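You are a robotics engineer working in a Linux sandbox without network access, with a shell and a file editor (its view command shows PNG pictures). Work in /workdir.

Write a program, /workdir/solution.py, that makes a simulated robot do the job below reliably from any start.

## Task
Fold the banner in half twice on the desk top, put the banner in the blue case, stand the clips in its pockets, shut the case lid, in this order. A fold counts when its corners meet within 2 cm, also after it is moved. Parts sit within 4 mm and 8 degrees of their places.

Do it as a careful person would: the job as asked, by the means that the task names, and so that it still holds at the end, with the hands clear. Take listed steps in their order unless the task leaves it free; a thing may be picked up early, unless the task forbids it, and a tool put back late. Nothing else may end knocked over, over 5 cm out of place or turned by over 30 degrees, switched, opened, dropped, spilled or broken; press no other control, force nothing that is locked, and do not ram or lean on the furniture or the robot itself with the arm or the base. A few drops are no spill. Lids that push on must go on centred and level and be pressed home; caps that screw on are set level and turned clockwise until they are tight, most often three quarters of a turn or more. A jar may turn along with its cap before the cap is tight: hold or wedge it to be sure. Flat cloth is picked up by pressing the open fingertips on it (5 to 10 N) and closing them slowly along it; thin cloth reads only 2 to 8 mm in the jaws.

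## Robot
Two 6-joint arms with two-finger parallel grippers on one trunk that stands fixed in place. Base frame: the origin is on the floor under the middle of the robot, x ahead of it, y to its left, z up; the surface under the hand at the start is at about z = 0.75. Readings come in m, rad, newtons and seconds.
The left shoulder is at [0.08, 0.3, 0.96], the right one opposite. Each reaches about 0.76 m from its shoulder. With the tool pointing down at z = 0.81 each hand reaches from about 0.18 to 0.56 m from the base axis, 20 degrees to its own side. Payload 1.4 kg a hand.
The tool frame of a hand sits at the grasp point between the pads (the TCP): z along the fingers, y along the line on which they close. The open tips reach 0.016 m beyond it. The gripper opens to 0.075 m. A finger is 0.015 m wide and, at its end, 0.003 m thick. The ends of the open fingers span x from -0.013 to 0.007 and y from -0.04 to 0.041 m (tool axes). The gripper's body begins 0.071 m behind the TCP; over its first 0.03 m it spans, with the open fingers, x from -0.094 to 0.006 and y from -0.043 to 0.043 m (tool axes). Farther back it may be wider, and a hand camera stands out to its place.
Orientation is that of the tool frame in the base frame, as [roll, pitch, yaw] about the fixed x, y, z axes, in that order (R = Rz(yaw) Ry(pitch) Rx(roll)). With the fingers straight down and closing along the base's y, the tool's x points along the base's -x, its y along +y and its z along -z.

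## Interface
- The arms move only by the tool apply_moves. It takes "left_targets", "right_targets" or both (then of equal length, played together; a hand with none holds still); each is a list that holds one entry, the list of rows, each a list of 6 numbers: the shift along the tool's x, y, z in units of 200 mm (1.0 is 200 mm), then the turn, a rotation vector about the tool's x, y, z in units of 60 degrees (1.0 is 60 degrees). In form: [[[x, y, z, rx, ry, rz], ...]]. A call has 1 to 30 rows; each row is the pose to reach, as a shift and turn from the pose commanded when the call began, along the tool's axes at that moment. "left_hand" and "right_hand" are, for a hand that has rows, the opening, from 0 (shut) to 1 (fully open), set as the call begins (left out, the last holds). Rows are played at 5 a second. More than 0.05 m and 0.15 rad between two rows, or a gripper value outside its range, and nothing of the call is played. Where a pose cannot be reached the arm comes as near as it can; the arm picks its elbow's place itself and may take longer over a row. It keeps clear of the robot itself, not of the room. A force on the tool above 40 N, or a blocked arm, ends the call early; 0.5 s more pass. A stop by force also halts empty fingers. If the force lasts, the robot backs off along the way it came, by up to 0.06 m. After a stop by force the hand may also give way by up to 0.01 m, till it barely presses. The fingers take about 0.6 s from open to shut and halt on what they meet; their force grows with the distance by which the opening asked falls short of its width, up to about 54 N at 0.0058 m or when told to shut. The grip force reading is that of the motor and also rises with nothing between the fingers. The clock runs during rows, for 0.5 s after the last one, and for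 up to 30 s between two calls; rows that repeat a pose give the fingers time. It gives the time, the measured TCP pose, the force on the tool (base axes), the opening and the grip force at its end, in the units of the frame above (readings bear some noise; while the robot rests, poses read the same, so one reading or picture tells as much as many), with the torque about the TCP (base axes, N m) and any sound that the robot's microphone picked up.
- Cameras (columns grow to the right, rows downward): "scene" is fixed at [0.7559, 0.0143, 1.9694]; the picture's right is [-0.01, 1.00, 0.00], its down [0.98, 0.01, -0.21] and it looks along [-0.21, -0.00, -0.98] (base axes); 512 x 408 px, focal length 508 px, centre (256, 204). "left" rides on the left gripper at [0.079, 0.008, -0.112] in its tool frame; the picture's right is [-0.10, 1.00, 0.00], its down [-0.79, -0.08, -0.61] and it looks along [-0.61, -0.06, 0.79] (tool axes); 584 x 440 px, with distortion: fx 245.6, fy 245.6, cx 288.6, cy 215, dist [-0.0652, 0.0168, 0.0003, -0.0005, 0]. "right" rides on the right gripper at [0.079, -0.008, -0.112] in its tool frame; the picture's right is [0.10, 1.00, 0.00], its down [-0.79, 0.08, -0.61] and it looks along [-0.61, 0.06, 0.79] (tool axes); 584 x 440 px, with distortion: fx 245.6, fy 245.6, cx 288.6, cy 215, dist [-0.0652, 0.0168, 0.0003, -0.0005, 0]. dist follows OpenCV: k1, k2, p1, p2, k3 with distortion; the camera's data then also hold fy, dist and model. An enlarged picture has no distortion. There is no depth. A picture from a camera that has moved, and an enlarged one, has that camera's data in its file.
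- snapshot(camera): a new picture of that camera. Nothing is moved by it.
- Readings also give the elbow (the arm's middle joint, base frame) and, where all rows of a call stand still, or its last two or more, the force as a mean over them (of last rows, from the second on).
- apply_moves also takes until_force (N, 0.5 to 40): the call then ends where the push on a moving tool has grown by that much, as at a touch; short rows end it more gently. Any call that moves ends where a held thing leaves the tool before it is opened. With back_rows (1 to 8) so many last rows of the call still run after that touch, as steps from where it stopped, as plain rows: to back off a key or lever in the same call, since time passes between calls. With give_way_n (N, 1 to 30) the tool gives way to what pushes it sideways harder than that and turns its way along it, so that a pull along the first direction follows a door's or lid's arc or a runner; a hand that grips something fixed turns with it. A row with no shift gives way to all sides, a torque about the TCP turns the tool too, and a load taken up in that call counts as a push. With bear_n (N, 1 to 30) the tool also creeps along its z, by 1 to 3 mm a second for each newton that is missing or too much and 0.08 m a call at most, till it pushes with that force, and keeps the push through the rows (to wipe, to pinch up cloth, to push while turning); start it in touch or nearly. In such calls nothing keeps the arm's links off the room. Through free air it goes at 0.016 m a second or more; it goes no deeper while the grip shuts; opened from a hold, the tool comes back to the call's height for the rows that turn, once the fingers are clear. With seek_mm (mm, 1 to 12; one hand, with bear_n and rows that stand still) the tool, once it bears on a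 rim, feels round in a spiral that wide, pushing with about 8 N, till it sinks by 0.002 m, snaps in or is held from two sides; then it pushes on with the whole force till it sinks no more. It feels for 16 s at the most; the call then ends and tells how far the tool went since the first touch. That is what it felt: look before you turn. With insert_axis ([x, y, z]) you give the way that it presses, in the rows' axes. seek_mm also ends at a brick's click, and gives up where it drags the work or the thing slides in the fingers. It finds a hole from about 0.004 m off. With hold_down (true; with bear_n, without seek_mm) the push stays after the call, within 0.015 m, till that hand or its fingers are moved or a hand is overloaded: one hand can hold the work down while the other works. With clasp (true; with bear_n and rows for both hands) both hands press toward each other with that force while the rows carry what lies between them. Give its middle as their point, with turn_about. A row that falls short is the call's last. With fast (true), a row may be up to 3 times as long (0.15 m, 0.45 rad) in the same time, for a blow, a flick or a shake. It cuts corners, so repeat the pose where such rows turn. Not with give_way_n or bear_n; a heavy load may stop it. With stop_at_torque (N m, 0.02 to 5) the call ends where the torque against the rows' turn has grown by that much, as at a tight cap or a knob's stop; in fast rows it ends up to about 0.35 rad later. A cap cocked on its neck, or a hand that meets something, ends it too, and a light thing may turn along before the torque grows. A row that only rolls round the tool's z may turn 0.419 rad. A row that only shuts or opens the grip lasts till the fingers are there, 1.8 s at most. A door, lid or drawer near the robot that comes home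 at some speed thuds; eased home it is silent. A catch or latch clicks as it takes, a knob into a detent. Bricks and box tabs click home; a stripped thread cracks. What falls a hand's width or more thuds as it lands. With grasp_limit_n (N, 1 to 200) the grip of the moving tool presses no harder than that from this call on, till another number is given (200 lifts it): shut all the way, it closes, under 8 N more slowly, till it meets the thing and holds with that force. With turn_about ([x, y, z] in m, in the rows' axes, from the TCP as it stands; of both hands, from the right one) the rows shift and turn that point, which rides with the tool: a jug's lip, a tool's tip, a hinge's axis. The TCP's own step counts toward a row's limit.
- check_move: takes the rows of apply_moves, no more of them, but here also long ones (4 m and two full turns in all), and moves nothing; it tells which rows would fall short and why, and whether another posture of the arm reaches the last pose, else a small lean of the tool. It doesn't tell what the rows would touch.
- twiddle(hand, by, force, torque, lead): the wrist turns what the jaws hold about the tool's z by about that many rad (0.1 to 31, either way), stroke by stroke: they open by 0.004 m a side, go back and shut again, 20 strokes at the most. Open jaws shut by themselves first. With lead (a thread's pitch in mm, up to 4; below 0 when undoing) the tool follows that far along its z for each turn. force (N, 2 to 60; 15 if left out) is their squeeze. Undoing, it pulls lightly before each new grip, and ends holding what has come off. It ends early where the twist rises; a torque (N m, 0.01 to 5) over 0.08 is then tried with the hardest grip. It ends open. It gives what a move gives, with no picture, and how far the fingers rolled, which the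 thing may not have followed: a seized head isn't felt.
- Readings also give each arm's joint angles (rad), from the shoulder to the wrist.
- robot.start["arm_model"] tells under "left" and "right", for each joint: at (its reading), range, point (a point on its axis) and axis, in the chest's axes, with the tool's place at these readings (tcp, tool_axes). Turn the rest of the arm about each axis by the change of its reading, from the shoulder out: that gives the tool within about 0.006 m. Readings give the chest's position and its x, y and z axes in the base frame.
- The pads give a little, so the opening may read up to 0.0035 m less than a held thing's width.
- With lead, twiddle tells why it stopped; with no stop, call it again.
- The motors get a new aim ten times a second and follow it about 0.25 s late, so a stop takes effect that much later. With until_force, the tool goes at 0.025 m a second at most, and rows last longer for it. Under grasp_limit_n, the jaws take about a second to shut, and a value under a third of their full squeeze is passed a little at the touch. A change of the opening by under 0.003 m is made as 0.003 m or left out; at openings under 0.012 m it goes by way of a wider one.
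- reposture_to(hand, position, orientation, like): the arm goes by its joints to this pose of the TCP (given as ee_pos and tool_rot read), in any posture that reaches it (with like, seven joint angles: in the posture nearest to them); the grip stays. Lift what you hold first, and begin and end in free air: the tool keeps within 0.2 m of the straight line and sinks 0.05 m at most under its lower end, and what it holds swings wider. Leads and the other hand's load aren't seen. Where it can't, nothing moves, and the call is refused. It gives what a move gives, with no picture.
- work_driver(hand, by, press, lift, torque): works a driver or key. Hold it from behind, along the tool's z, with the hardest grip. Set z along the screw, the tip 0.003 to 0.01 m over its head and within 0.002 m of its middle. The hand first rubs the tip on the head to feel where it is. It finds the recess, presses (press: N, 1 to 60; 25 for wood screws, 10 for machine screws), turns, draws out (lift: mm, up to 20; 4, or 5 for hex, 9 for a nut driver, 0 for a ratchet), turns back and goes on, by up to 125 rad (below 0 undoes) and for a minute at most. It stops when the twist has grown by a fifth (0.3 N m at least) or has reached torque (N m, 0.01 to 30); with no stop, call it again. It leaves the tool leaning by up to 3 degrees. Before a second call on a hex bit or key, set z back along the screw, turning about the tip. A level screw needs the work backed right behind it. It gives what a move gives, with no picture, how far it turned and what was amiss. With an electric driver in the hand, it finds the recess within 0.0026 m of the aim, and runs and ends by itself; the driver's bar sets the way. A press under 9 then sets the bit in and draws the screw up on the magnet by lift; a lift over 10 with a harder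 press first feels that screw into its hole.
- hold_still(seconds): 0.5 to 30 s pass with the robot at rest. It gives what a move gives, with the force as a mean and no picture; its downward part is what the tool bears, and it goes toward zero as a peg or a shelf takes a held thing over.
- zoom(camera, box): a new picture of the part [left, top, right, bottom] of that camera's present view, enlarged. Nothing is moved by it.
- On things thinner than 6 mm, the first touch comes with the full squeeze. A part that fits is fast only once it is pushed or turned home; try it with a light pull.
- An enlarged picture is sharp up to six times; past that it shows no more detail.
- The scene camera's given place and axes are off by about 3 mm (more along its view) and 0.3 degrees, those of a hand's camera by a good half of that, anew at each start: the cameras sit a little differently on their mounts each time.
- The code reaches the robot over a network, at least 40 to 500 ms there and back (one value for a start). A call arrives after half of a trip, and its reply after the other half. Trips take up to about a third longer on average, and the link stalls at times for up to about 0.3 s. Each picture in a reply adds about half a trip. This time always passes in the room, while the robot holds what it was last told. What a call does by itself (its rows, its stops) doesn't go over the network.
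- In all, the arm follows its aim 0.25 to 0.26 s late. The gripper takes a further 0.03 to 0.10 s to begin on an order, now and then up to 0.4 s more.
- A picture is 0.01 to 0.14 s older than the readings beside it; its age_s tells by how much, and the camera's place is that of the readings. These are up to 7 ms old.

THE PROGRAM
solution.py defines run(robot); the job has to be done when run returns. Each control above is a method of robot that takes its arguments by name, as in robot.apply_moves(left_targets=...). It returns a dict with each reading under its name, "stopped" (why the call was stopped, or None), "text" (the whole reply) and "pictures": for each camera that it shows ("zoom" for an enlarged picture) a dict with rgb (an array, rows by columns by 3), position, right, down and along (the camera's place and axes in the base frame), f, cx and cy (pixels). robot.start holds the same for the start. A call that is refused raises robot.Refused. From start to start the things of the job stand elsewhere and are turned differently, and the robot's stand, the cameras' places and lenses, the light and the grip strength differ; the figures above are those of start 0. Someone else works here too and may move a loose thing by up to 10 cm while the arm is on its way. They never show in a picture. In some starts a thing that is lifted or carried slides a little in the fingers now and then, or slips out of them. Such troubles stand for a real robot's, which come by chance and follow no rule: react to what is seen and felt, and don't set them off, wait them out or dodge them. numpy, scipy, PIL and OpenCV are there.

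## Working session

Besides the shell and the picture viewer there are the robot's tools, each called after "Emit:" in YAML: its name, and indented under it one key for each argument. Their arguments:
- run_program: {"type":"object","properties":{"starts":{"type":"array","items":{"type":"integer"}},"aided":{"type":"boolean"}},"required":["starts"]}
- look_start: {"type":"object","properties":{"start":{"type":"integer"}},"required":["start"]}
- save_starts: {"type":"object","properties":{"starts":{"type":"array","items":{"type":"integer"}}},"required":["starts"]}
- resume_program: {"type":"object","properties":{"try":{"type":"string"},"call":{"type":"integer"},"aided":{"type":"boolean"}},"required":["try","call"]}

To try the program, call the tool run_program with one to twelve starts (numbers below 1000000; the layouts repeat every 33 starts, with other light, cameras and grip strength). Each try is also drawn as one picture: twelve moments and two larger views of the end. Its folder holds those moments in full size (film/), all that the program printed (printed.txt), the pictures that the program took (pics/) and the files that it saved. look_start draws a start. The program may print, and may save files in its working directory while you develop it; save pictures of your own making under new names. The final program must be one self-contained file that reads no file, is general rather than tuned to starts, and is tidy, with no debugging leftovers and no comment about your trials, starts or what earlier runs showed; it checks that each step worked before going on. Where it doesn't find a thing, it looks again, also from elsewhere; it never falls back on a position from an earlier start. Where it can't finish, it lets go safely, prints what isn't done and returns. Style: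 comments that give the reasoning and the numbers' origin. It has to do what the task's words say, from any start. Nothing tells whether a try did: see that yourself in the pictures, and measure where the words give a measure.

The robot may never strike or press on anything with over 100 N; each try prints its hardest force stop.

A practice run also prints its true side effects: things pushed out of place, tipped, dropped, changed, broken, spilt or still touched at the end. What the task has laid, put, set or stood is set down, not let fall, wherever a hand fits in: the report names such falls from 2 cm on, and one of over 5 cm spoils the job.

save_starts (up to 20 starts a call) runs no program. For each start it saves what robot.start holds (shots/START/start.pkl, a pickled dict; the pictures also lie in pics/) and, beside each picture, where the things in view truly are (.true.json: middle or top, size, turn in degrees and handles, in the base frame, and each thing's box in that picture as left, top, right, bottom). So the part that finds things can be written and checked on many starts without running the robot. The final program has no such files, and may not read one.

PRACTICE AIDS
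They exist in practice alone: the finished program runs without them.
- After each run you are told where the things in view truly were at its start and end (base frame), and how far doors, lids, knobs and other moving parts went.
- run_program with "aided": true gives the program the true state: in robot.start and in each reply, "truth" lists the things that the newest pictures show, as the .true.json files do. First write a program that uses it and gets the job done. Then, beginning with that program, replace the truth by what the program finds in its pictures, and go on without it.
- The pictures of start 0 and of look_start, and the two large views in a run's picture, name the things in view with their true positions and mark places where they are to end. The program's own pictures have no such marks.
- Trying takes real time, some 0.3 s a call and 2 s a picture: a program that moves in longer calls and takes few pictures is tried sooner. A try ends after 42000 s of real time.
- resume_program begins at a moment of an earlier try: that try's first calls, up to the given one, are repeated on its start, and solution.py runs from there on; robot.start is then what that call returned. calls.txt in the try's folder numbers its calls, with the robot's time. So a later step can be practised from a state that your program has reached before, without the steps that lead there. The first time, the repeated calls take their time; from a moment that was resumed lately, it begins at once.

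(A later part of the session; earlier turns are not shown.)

```bash
cd /workdir && cat src/60_fold.py src/65_stow.py dev/e18.py dev/dbg.py
```

```text
# ---------------------------------------------------------------------------------------------
# Folding
# ---------------------------------------------------------------------------------------------


def strip_ends(lane):
    """The two ends of the once folded banner in a lane, each as the left and the right hand's tip."""
    return [(lane.corner(0, -SHORT / 2), lane.corner(LONG / 2, -SHORT / 2)), (lane.corner(LONG / 2, SHORT / 2), lane.corner(0, SHORT / 2))]


def folding_stations(grasp, length):
    """Ahead and height: out till the lower half lies on the desk, and back to where the cameras see its corners."""
    half = length / 2
    return grasp.grazing() + [(half - 0.015, grasp.drop - half - 0.005), (0.62 * half + 0.015, 0.55 * half), (length - grasp.drop + 0.05, 0.055)]


class Folder(Spreader):
    """Each fold: take an end by its corners, hang the banner, lay its lower half down, and bring the end back onto it."""

    def plan_fold(self, ends, length, layers, slants, onward):
        """The best pinches at one of these ends and the lane to fold in, or None."""
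        lanes = self.lanes(norm(ends[0][0].place - ends[0][1].place), length / 2, slants)
        best, least, onward = None, np.inf, lru_cache(None)(onward)
        for pinches in sorted((pair for tips in ends for pair in islice(self.pairs(tips, EDGEWISE, layers), 12)), key=pinching_cost):
            grasp = Grasp.of(pinches, length)
            stations = folding_stations(grasp, length)
            # A hand that faces back along the lane has its gripper between its camera and the lower corner.
            own = pinching_cost(pinches) + sum(abs(yaw_of(axes)) > 2 for axes in grasp.axes.values())**2
            lane, cost = self.best_lane(grasp, lanes, [(length - grasp.drop, 0.01), stations[3], stations[0]], onward, least - own)
            if lane:
                best, least = (pinches, lane), cost + own
        log('plan', best and ([(mm(p.tip.place), round(np.degrees(p.yaw)), p.tilt) for p in best[0]], mm(best[1].origin), round(best[1].slant, 2)), round(least, 1))
        return best

    def fold(self, ends, length, layers, slants, onward):
        """Fold the banner, which is this long, by one of these ends. Returns the lane in which it then lies, or None."""
        pinches, lane = self.plan_fold(ends, length, layers, slants, onward) or (None, None)
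        if pinches is None or not self.pinch(pinches, flat=True):
            return None
        held, grasp = Lane.behind([p.tip for p in pinches]), Grasp.of(pinches, length)
        width, stations = norm(pinches[0].tip.place - pinches[1].tip.place), folding_stations(grasp, length)
        if not self.hang(grasp, lane):
            return None
        for attempt in range(3):
            if attempt and not self.carry([grasp.poses(lane, 0.1, 0.6 * grasp.drop), grasp.poses(lane, -HANG_BACK, grasp.drop + 0.07)]):
                return None
            if not (self.shake_out(lane) if attempt or layers == 1 else self.carry([self.arms.aim], wait=4)):
                return None
            dbg_hung(self, 'hang')
            if not self.carry([grasp.poses(lane, *station) for station in stations], [0.15] * 4 + [0.12] * 2):
                return None
            corners = self.lower_corners(grasp, lane, stations[-1], width, layers)
            if corners:
                break
        else:
            self.carry([grasp.poses(lane, 0.1, 0.015)])
            return None
        end = Lane.behind(corners)
        turning = yawed(end.slant - held.slant)[:2, :2]
        places = {p.hand: corner.place + turning @ (p.anchor - p.tip.place) for p, corner in zip(pinches, corners)}

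        def over(short, height):
            return both_at({hand: at(place + short * end.ahead, height) for hand, place in places.items()}, grasp.turned(end.slant))

        if not self.carry([over(0.012, 0.028), over(0, 0.005 + 2 * layers * LAYER)], 0.06):
            return None
        self.arms.settle(HANDS, 0.0025, 2)
        dbg_release(self, 'down', end, places)
        self.release({p.hand: -turning @ p.closing for p in pinches})
        dbg_release(self, 'open', end, places)
        return end

    def lower_corners(self, grasp, lane, station, width, layers):
        """The trailing edge's corners as the hands' cameras see them, or None if one is tucked under or isn't found."""
        for shift in (0, -0.025, 0.025):
            if shift and not self.carry([grasp.poses(lane, station[0] + shift, station[1])], 0.1):
                return None
            views = [self.eyes.banner_near(hand, lane.origin, layers * LAYER, width / 2 + 0.12) for hand in HANDS]
            edge = lane
            for within in (0.07, 0.025):
                # Best is a hand's own picture, in which the errors of its arm drop out.
                sightings = [[view.corner(edge.corner(0, side * width / 2), within) for view in views[::side]] for side in (1, -1)]
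                corners = [own or other for own, other in sightings]
                if None in corners:
                    break
                edge = Lane.behind(corners)
            for hand, corner in zip(HANDS, corners): dbg_corner(lane.corner(0, SIDE[hand] * width / 2), corner, hand)
            if None not in corners:
                whole = abs(norm(corners[0].place - corners[1].place) - width) < 0.018
                return corners if whole and max(corner.missing for corner in corners) < 0.01 else None
        return None

    def ease_of_second_fold(self, lane):
        return pinching_cost(self.best_pair(strip_ends(lane), EDGEWISE, 2))

    def fold_by_middle(self, view, corners):
        """Lift the banner by the middles of its long sides, so that its halves hang together, and lay these down."""
        tips = []
        for corner, way in zip(corners, (-1, 1)):
            side = view.line[(corner.index + way * np.arange(300)) % len(view.line)]
            place = side[np.argmax(np.linalg.norm(side - corner.place, axis=1) >= LONG / 2)]
            tips.append(Tip.side(place, way * across(unit(place - corner.place))))
        pinches = self.best_pair([tips], GATHER)
        if pinches is None or not self.pinch(pinches):
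            return None
        grasp = Grasp.of(pinches, (LONG - GATHER[3]) / 2)
        stations = grasp.grazing() + [(grasp.drop, 0.03), (grasp.drop + 0.02, 0.008)]
        lane, cost = self.best_lane(grasp, self.lanes(SHORT, LONG / 2, np.arange(-0.3, 0.61, 0.15)), [stations[-1], stations[0]], self.ease_of_second_fold)
        log('lane', mm(lane.origin), round(lane.slant, 2), 'cost', round(cost, 1))
        if not (self.hang(grasp, lane) and self.shake_out(lane)):
            return None
        dbg_hung(self, 'hang')
        if not self.carry([grasp.poses(lane, *station) for station in stations], 0.13):
            return None
        dbg_release(self, 'down', lane, None)
        self.release(dict.fromkeys(HANDS, 1.5 * lane.ahead), 0.04)
        dbg_release(self, 'open', lane, None)
        return lane

    def rectangle(self, view, lane, depth, width):
        """The lane of a rectangle of about this size that the outline shows, and its corners by their (ahead, left) signs."""
        tips = {(ahead, side): view.tip_toward((2 * ahead - 1) * lane.ahead + side * lane.left) for ahead in (0, 1) for side in (1, -1)}
        edge = Lane.behind([tips[0, 1], tips[0, -1]])
        corners = {(ahead, side): view.corner(Tip(tip.place, edge.corner(ahead * depth, side * width / 2).edges), 0.03)
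                   for (ahead, side), tip in tips.items()}
        log('rectangle', round(edge.slant, 2), [c and (mm(edge.local(c.place - edge.origin)), mm(c.missing)) for c in corners.values()])
        return edge, corners

    def fold_once(self, view, corners):
        """Short side onto short side. Returns the strip's ends if the corners meet, else None."""
        if self.by_middle:
            lane = self.fold_by_middle(view, corners)
        else:
            lane = self.fold([corners], LONG, 1, np.arange(-0.3, 0.61, 0.15), self.ease_of_second_fold)
        self.let_go()
        if lane is None:
            return None
        lane, corners = self.rectangle(self.look(), lane, LONG / 2, SHORT)
        if not dbg_fold(self, 1, lane): return None
        ends = [(corners[0, -1], corners[1, -1]), (corners[1, 1], corners[0, 1])]
        return [tips for tips in ends if None not in tips]

    def packet_pinch(self, tip):
        """The right hand's best pinch at the middle of the packet's side, with the packet to the fingers' left, or None."""
        return next((p for p in self.pinch_choices("right", tip, SCOOP, 4) if p.closing @ across(heading(p.yaw)) > 0), None)

    def fold_again(self, ends):
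        """One end of the strip onto the other. Returns the packet's lane if the corners meet, else None."""
        def onward(lane):
            pinch = self.packet_pinch(Tip.side(lane.point(SHORT / 4, -LONG / 4), lane.left))
            return pinching_cost(pinch and [pinch])

        lane = self.fold(ends, SHORT, 2, np.arange(-1.5, 1.51, 0.25), onward)
        self.let_go()
        if lane is None:
            return None
        view = self.look()
        lane, corners = self.rectangle(view, lane, SHORT / 2, LONG / 2)
        if not dbg_fold(self, 2, lane): return None
        return view, lane
# ---------------------------------------------------------------------------------------------
# Putting the banner in the case
# ---------------------------------------------------------------------------------------------

BAY_X = (DIVIDER_X[1] + CASE_INSIDE) / 2  # the middle of the banner's part of the case


class Stower(Folder):
    """Takes the packet by the middle of a short side, all layers together, and draws it into the case."""

    def stow(self, view, lane):
        self.locate_case()
        arms, case = self.arms, self.case
        box = cv2.boxPoints(cv2.minAreaRect(view.line.astype(np.float32))).astype(float)
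        box = box[np.argsort(box @ lane.left)]
        side, length = box[:2].mean(0), norm(box[2:].mean(0) - box[:2].mean(0))
        inward = unit(box[2:].mean(0) - side)
        side = view.line[np.argmin(np.abs((view.line - side) @ across(inward)) + 0.1 * (view.line - side) @ inward)]
        length = (box[2:].mean(0) - side) @ inward
        pinch = self.packet_pinch(Tip.side(side, inward))
        log('STOW', mm(side), mm(length), round(bearing(inward) - np.pi / 2, 2), pinch and pinch.tilt)
        if pinch is None or not self.pinch([pinch]):
            return False
        dbg_hung(self, 'lifted')
        behind = length - (pinch.anchor - side) @ inward
        rest = length / 2 - behind

        def station(y, height, lean=0.2):
            axes = yawed(case.yaw) @ turn([lean, 0, 0]) @ tool(0, 0.25)
            return fingertips_at("right", case.point([BAY_X, y, height]), axes)

        if self.variant:
            lifted = fingertips_at("right", at(pinch.anchor + 0.04 * inward, behind + 0.05), arms.aim["right"][1])
            path = [lifted, station(0.19, behind + 0.08, 0), station(0.115, behind + 0.06, 0),
                    station(0.105, behind + 0.01, 0), station(0.06, behind - 0.03), station(rest + 0.02, 0.05)]
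        else:
            start = case.local(at(pinch.anchor, 0))[1]
            path = [station(max(start - 0.04, 0.19), 0.08), station(0.14, 0.095), station(0.08, 0.09), station(0.02, 0.065), station(rest - 0.01, 0.055)]
        for part in (path[:3], path[3:]):
            if arms.go("right", *part, speed=0.1, wait=1) or not self.holds("right"):
                return False
            dbg_hung(self, 'over'); self.eyes.from_hand("right")
        arms.go("right", station(rest, CASE_FLOOR + 0.012), speed=0.05)
        dbg_release(self, 'down', Lane([0, 0], 0), None)
        self.release({"right": -0.8 * across(heading(case.yaw))})
        dbg_release(self, 'open', Lane([0, 0], 0), None)
        self.park()
        return self.stowed()

    def stowed(self):
        """Whether the banner lies within the walls and clear of the pockets."""
        eyes = self.eyes
        self.locate_case()
        low, high = self.case.place - 0.2, self.case.place + [0.2, 0.3]
        view = BannerView(eyes.desk(low, high), low, high, 0.015)
        dbg_view(view, self)
        if not view.found:
            return False
        local = self.case.local(np.column_stack([view.line, np.zeros(len(view.line))]))
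        log('STOWED x', mm([local[:, 0].min(), local[:, 0].max()]), 'y', mm([local[:, 1].min(), local[:, 1].max()]))
        dbg_fold(self, 3, Lane([0, 0], 0))
        return local[:, 0].min() > DIVIDER_X[0] - 0.003 and np.abs(local[:, :2]).max() < CASE_HALF
VAR={0:(0,0),1:(1,1),2:(0,1),3:(1,0),4:(0,0),5:(1,1),6:(1,0),10:(0,1),13:(0,1),16:(1,0),22:(0,0),24:(1,1)}
def main(robot):
    CAP[0]=400
    n=which(robot); a,e=begin(robot)
    clips,cloth=ClipHands(a,e),Stower(a,e)
    cloth.by_middle,cloth.variant=VAR.get(n,(n%2,n//2%2))
    for attempt in range(3):
        flat=cloth.spread(7,clips.clear_lane)
        if not flat: break
        checkpoint('flat',a,e)
        ends=cloth.fold_once(*flat)
        packet=ends and cloth.fold_again(ends)
        if packet:
            ok=cloth.stow(*packet); log('STOW RESULT',ok)
            if a.state['time']<310:
                CAP[0]=a.state['time']+250; cloth.let_go(); clips.stand_clips(); tclips(robot); checkpoint('clips',a,e); LidHand(a,e).shut_lid(); log('ALL DONE')
            break
        if a.state['time']>290: break
    cloth.let_go()
import time as _time, pickle as _pickle
_T0=_time.time()
_A=[None]
def log(*x):
    t=_A[0].state['time'] if _A[0] else 0
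    with open('log.txt','a') as f: print(f"[{t}|{_time.time()-_T0:.0f}]",*x,file=f)
def thing(r,name): return [t for t in r.get('truth',[]) if t['name']==name]
def show(a,tag,hands=HANDS):
    _A[0]=a
    for h in hands:
        p,R=a.pose(h)
        log(tag,h[0],p.round(3),'err',np.round((p-a.aim[h][0])*1000).astype(int),np.round(np.degrees(turn_between(a.aim[h][1],R))).astype(int),'F',a.state[h+'_force'],'gap',a.gap(h),(a.state['stopped'] or '')[:90])
def mm(v): return str(np.round(np.asarray(v)*1000).astype(int).tolist()).replace(' ','')
def corners(r):
    t=thing(r,'banner')
    return np.array(t[0]['own_corners']) if t else None
def ban(r,tag=''):
    t=thing(r,'banner')
    if t:
        C=np.array(t[0]['own_corners'])
        log('  ban',tag,mm(C-[0,0,.75]),t[0].get('lies_open'),mm(t[0]['top_z']-.75),mm([norm(C[i]-C[(i+1)%4]) for i in range(4)])); return C
def hung(s,tag):
    s.eyes.robot.snapshot(camera='scene'); C=corners(s.eyes.robot.last)
    if C is not None: log('  ',tag,'corners-left',mm((C-s.arms.pose('left')[0])/10))
def proj0(c,p):
    d=np.array(p)-c['position']; z=d@c['along']
    return np.array([c['cx']+c['f']*(d@c['right'])/z,c['cy']+c['f']*(d@c['down'])/z])
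def zoom_at(robot,c,p,half):
    u=proj0(c,p); r=half*c['f']/((np.array(p)-c['position'])@c['along'])
    box=[max(0,int(u[0]-r)),max(0,int(u[1]-r)),min(512,int(u[0]+r)),min(408,int(u[1]+r))]
< truncated lines 272-273 >
...n(hand,p,yaw=None,tmin=0.0,room=0.2):
    o=outward(hand,p)
    for t in np.arange(tmin,1.5,0.05):
        R=tool(o if yaw is None else yaw,t,o)
        if joint_room(hand,np.array(p),R)>room: return np.array(p),R
    log('unreachable',hand,p); return np.array(p),tool(o if yaw is None else yaw,0.6,o)
import re as _re
CAP=[400]
class TimeUp(BaseException): pass
class Spy:
    "keeps the truth of the last picture"
    def __init__(s,r): s.r=r; s.start=r.start; s.last=r.start; s.Refused=r.Refused; s.n=0; s.t=0; s.ex=''
    def __getattr__(s,k):
        f=getattr(s.r,k)
        def g(*a,**kw):
            out=f(*a,**kw); s.n+=1
            s.t=out.get('time',getattr(s,'t',0))
            if out.get('pictures'): s.last=out
            if out.get('stopped'): log('STOP',k,out['stopped'][:110])
            if k not in('snapshot','zoom'):
                ex=[l for l in out.get('text','').splitlines() if l.strip() and not _re.match(r'(time|left_|right_|chest|stopped)',l) and 'stopped in row' not in l and 'joints allow' not in l and 'stops so far' not in l]
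                if ex and ' '.join(ex)!=getattr(s,'ex',''): s.ex=' '.join(ex); log('TEXT',s.n,s.ex[:330])
            if s.t>CAP[0]: raise TimeUp()
            return out
        return g
def run(robot):
    import traceback
    try: main(Spy(robot))
    except TimeUp: log('TIME UP')
    except Exception: log(traceback.format_exc()[-900:])
_N=[0]
def save_view(v,label=''):
    im=np.ascontiguousarray(v.camera.sample(v.camera.rgb,v.chart.points)[...,::-1])
    px=lambda p:tuple(int(round(x)) for x in ((p-v.chart.low)/v.chart.cell)[::-1])
    if v.found:
        for p in v.line[::3]: cv2.circle(im,px(p),0,(0,255,0),-1)
        for t in v.tips:
            col=(0,255,255)
            for e in t.edges: cv2.line(im,px(t.place),px(t.place+e*0.02),col,1)
            cv2.putText(im,f'{np.degrees(t.angle):.0f}',px(t.place-0.016*t.inward),0,0.6,col,2)
    cv2.putText(im,label+f' A={v.area:.3f}',(3,im.shape[0]-8),0,0.7,(255,255,255),2)
    _N[0]+=1; cv2.imwrite(f'view{_N[0]:02d}.jpg',im)
CK={}
def checkpoint(tag,a,e,extra=None):
    A={k:v for k,v in vars(a).items() if k!='robot'}; A['state']={k:v for k,v in a.state.items() if k not in('pictures','truth')}
    E={k:v for k,v in vars(e).items() if k not in('robot','arms','overview','case','first_case')}
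    ov=dict(vars(e.overview)); ov['rgb']=e.overview.rgb.shape
    _pickle.dump(dict(n=a.robot.n,A=A,E=E,ov=ov,case=vars(e.case),first=vars(e.first_case),extra=extra,t=a.robot.t),open(f'ck_{tag}.pkl','wb'))
    log('checkpoint',tag,a.robot.n)
def restore(robot):
    import base64
    cks=[_pickle.loads(base64.b64decode(v)) for v in CK.values()]
    c=min(cks,key=lambda c:abs(c['t']-robot.start['time'])); log('restored',c['n'],c['t'],robot.start['time'])
    def mk(cls,d): o=cls.__new__(cls); vars(o).update(d); return o
    a=mk(Arms,c['A']); a.robot=robot; e=mk(Eyes,c['E']); e.robot,e.arms=robot,a
    e.overview=mk(Camera,c['ov']); e.overview.rgb=np.zeros(c['ov']['rgb'],np.uint8); e.case=mk(Case,c['case']); e.first_case=mk(Case,c['first'])
    robot.n=c['n']; _A[0]=a; robot.extra=c['extra']
    return a,e
def begin(robot):
    if CK and robot.start.get('time',1)>0: return restore(robot)
    a=Arms(robot); _A[0]=a; e=Eyes(robot,a)
    a.follow({k:[(a.aim[k][0]+[0,0,0.04],a.aim[k][1]),PARKED[k]] for k in HANDS},speed=0.4)
    Crew(a,e).locate_case(); calibrate(e); checkpoint('cal',a,e)
    return a,e
def start_no():
    import os,re
    return os.getcwd()
def which(robot):
    "layout number from the truth"
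    b=thing(robot.start,'banner')[0]['own_corners'][0]
    return min(LAYOUTS,key=lambda k:norm(np.array(LAYOUTS[k])-b))
def tclips(robot): log('  true',[(t['centre'],t['yaw'],t['tilt']) for t in robot.last.get('truth',[]) if 'clip' in t['name'] or t['name']=='blue case'])
LAYOUTS={0: [0.41, 0.13, 0.774], 1: [0.371, 0.095, 0.752], 2: [0.264, 0.204, 0.766], 3: [0.355, 0.111, 0.76], 4: [0.384, 0.037, 0.776], 5: [0.43, -0.028, 0.779], 6: [0.461, 0.215, 0.751], 7: [0.455, 0.172, 0.764], 8: [0.339, 0.218, 0.768], 9: [0.455, 0.103, 0.768], 10: [0.451, 0.269, 0.766], 11: [0.374, 0.198, 0.764], 12: [0.416, 0.285, 0.763], 13: [0.463, 0.358, 0.768], 14: [0.434, 0.213, 0.751], 15: [0.409, 0.361, 0.765], 16: [0.43, -0.039, 0.76], 17: [0.359, 0.042, 0.765], 18: [0.434, 0.183, 0.754], 19: [0.412, 0.157, 0.77], 20: [0.351, 0.272, 0.754], 21: [0.394, 0.184, 0.766], 22: [0.449, 0.252, 0.764], 23: [0.359, 0.181, 0.765], 24: [0.354, 0.311, 0.776], 25: [0.341, 0.253, 0.765], 26: [0.44, 0.336, 0.768], 27: [0.438, 0.376, 0.759], 28: [0.355, 0.179, 0.762], 29: [0.404, -0.034, 0.76], 30: [0.4, 0.203, 0.773], 31: [0.424, 0.162, 0.751], 32: [0.388, 0.235, 0.758]}
def dbg_view(v,s): save_view(v); ban(s.eyes.robot.last)
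def dbg_hung(s,tag): hung(s,tag)
_V={}
def dbg_near(v,hand): _V[hand]=v
def dbg_corner(ex,c,hand):
    v=_V[hand]
    log('  corner',hand[0],'exp',mm(ex.place),'got',c and (mm(c.place-ex.place),mm(c.missing)))
    im=np.ascontiguousarray(v.camera.sample(v.camera.rgb,v.chart.points)[...,::-1])
    px=lambda p:tuple(int(round(x)) for x in ((p-v.chart.low)/v.chart.cell)[::-1])
    if v.found:
        for p in v.line[v.seen][::3]: cv2.circle(im,px(p),0,(0,255,0),-1)
    cv2.circle(im,px(ex.place),2,(255,255,0),-1)
    if c: cv2.circle(im,px(c.place),2,(0,0,255),-1)
    _N[0]+=1; cv2.imwrite(f'corner{_N[0]:02d}.jpg',im)
def dbg_pinch(s,ps,tag):
    a=s.arms
    for p in ps:
        q,R=a.pose(p.hand); t=fingertips((q,R))-fingertips(p.pose(0))
        p.note=(getattr(p,'note','') if tag!='press' else '')+f" {tag} {1000*t[:2]@p.closing:.0f},{1000*t[:2]@across(p.closing):.0f},{1000*t[2]:.0f}"
        if tag=='up': log('pinch',p.hand[0],mm(p.tip.place),f'ang {np.degrees(p.tip.angle):.0f} yaw {np.degrees(p.yaw):.0f} tilt {p.tilt:.1f} askew {np.degrees(np.arccos(min(1,p.closing@p.tip.inward))):.0f}',p.note,'gap',a.gap(p.hand))
        if tag=='up': s.eyes.robot.snapshot(camera=p.hand)
def inlane(C,lane): return mm([[*lane.local(c[:2]-lane.origin),c[2]-.75] for c in C])
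def dbg_release(s,tag,lane,places):
    a=s.arms
    for h in HANDS:
        if stride(a.aim[h],PARKED[h])>.01: s.eyes.robot.snapshot(camera=h)
    C=corners(s.eyes.robot.last)
    if tag=='down': log('  tips',[(inlane([fingertips(a.pose(h))],lane),places and mm(lane.local(fingertips(a.pose(h))[:2]-places[h])),round(np.degrees(yaw_of(a.pose(h)[1])-lane.slant)),round(float(np.arccos(-a.pose(h)[1][2,2])),2)) for h in HANDS])
    if C is not None: log('  ',tag,inlane(C,lane))
def dbg_fold(s,n,lane):
    C=corners(s.eyes.robot.last)
    if C is None: return True
    if n==1:
        i=np.argsort(C[:,:2]@lane.left); e=[]
        for k in (i[2:],i[:2]):
            k=k[np.argsort(C[k,2])]; e.append(C[k[1]]-C[k[0]])
        worst=max(map(norm,e)); log('FOLD1 true',mm(worst),'top-bottom l,r',[mm([*lane.local(x[:2]),x[2]]) for x in e],inlane(C,lane))
    else:
        worst=max(norm(p-q) for p in C for q in C); log('FOLD%d true'%n,mm(worst),inlane(C,lane))
    checkpoint(f'fold{n}',s.arms,s.eyes,(lane.origin,lane.slant))
    return worst<(.045 if n==1 else .06)
def dbg_pocket(s,pocket):
    T=s.eyes.robot.last.get('truth',[]); c=[t for t in T if t['name']=='blue case']
    cl=[t for t in T if 'clip' in t['name']]
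    if cl:
        q=s.arms.pose('right')[0]; t=min(cl,key=lambda t:norm(np.array(t['centre'])-q))
        o=np.array(c[0]['centre'][:2]) if c else s.case.place
        log('    true',mm(np.array(t['centre'])-[o[0]+POCKET_X,o[1]+pocket,.769]),t['yaw'],t['tilt'],c and (c[0]['centre'][:2],c[0]['yaw']),'F',s.arms.state['right_force'])
def dbg_steps(s,pocket,steps):
    if not getattr(s,'stepwise',False): yield steps; return
    for part in (steps[:2],steps[2:3],steps[3:4],steps[4:]):
        yield part
        if part[-1] is not steps[-1]: s.eyes.robot.snapshot(camera='right'); dbg_pocket(s,pocket)
def dbg_lid(s,tag,shift):
    s.eyes.robot.snapshot(camera='right'); a=s.arms
    log('lid',tag,'shift',mm(shift),'err',mm(a.pose('right')[0]-a.aim['right'][0]),'gap',a.gap('right'),a.state['right_force'],[(t['name'],t.get('now'),t.get('centre')) for t in s.eyes.robot.last.get('truth',[]) if t['name'] in('case lid','blue case')])
def dbg_seated(s,pocket):
    cam=s.eyes.from_hand('right'); case=s.eyes.case_from('right',cam); dbg_pocket(s,pocket)
    if case: seated_in(cam,*case,pocket)
```

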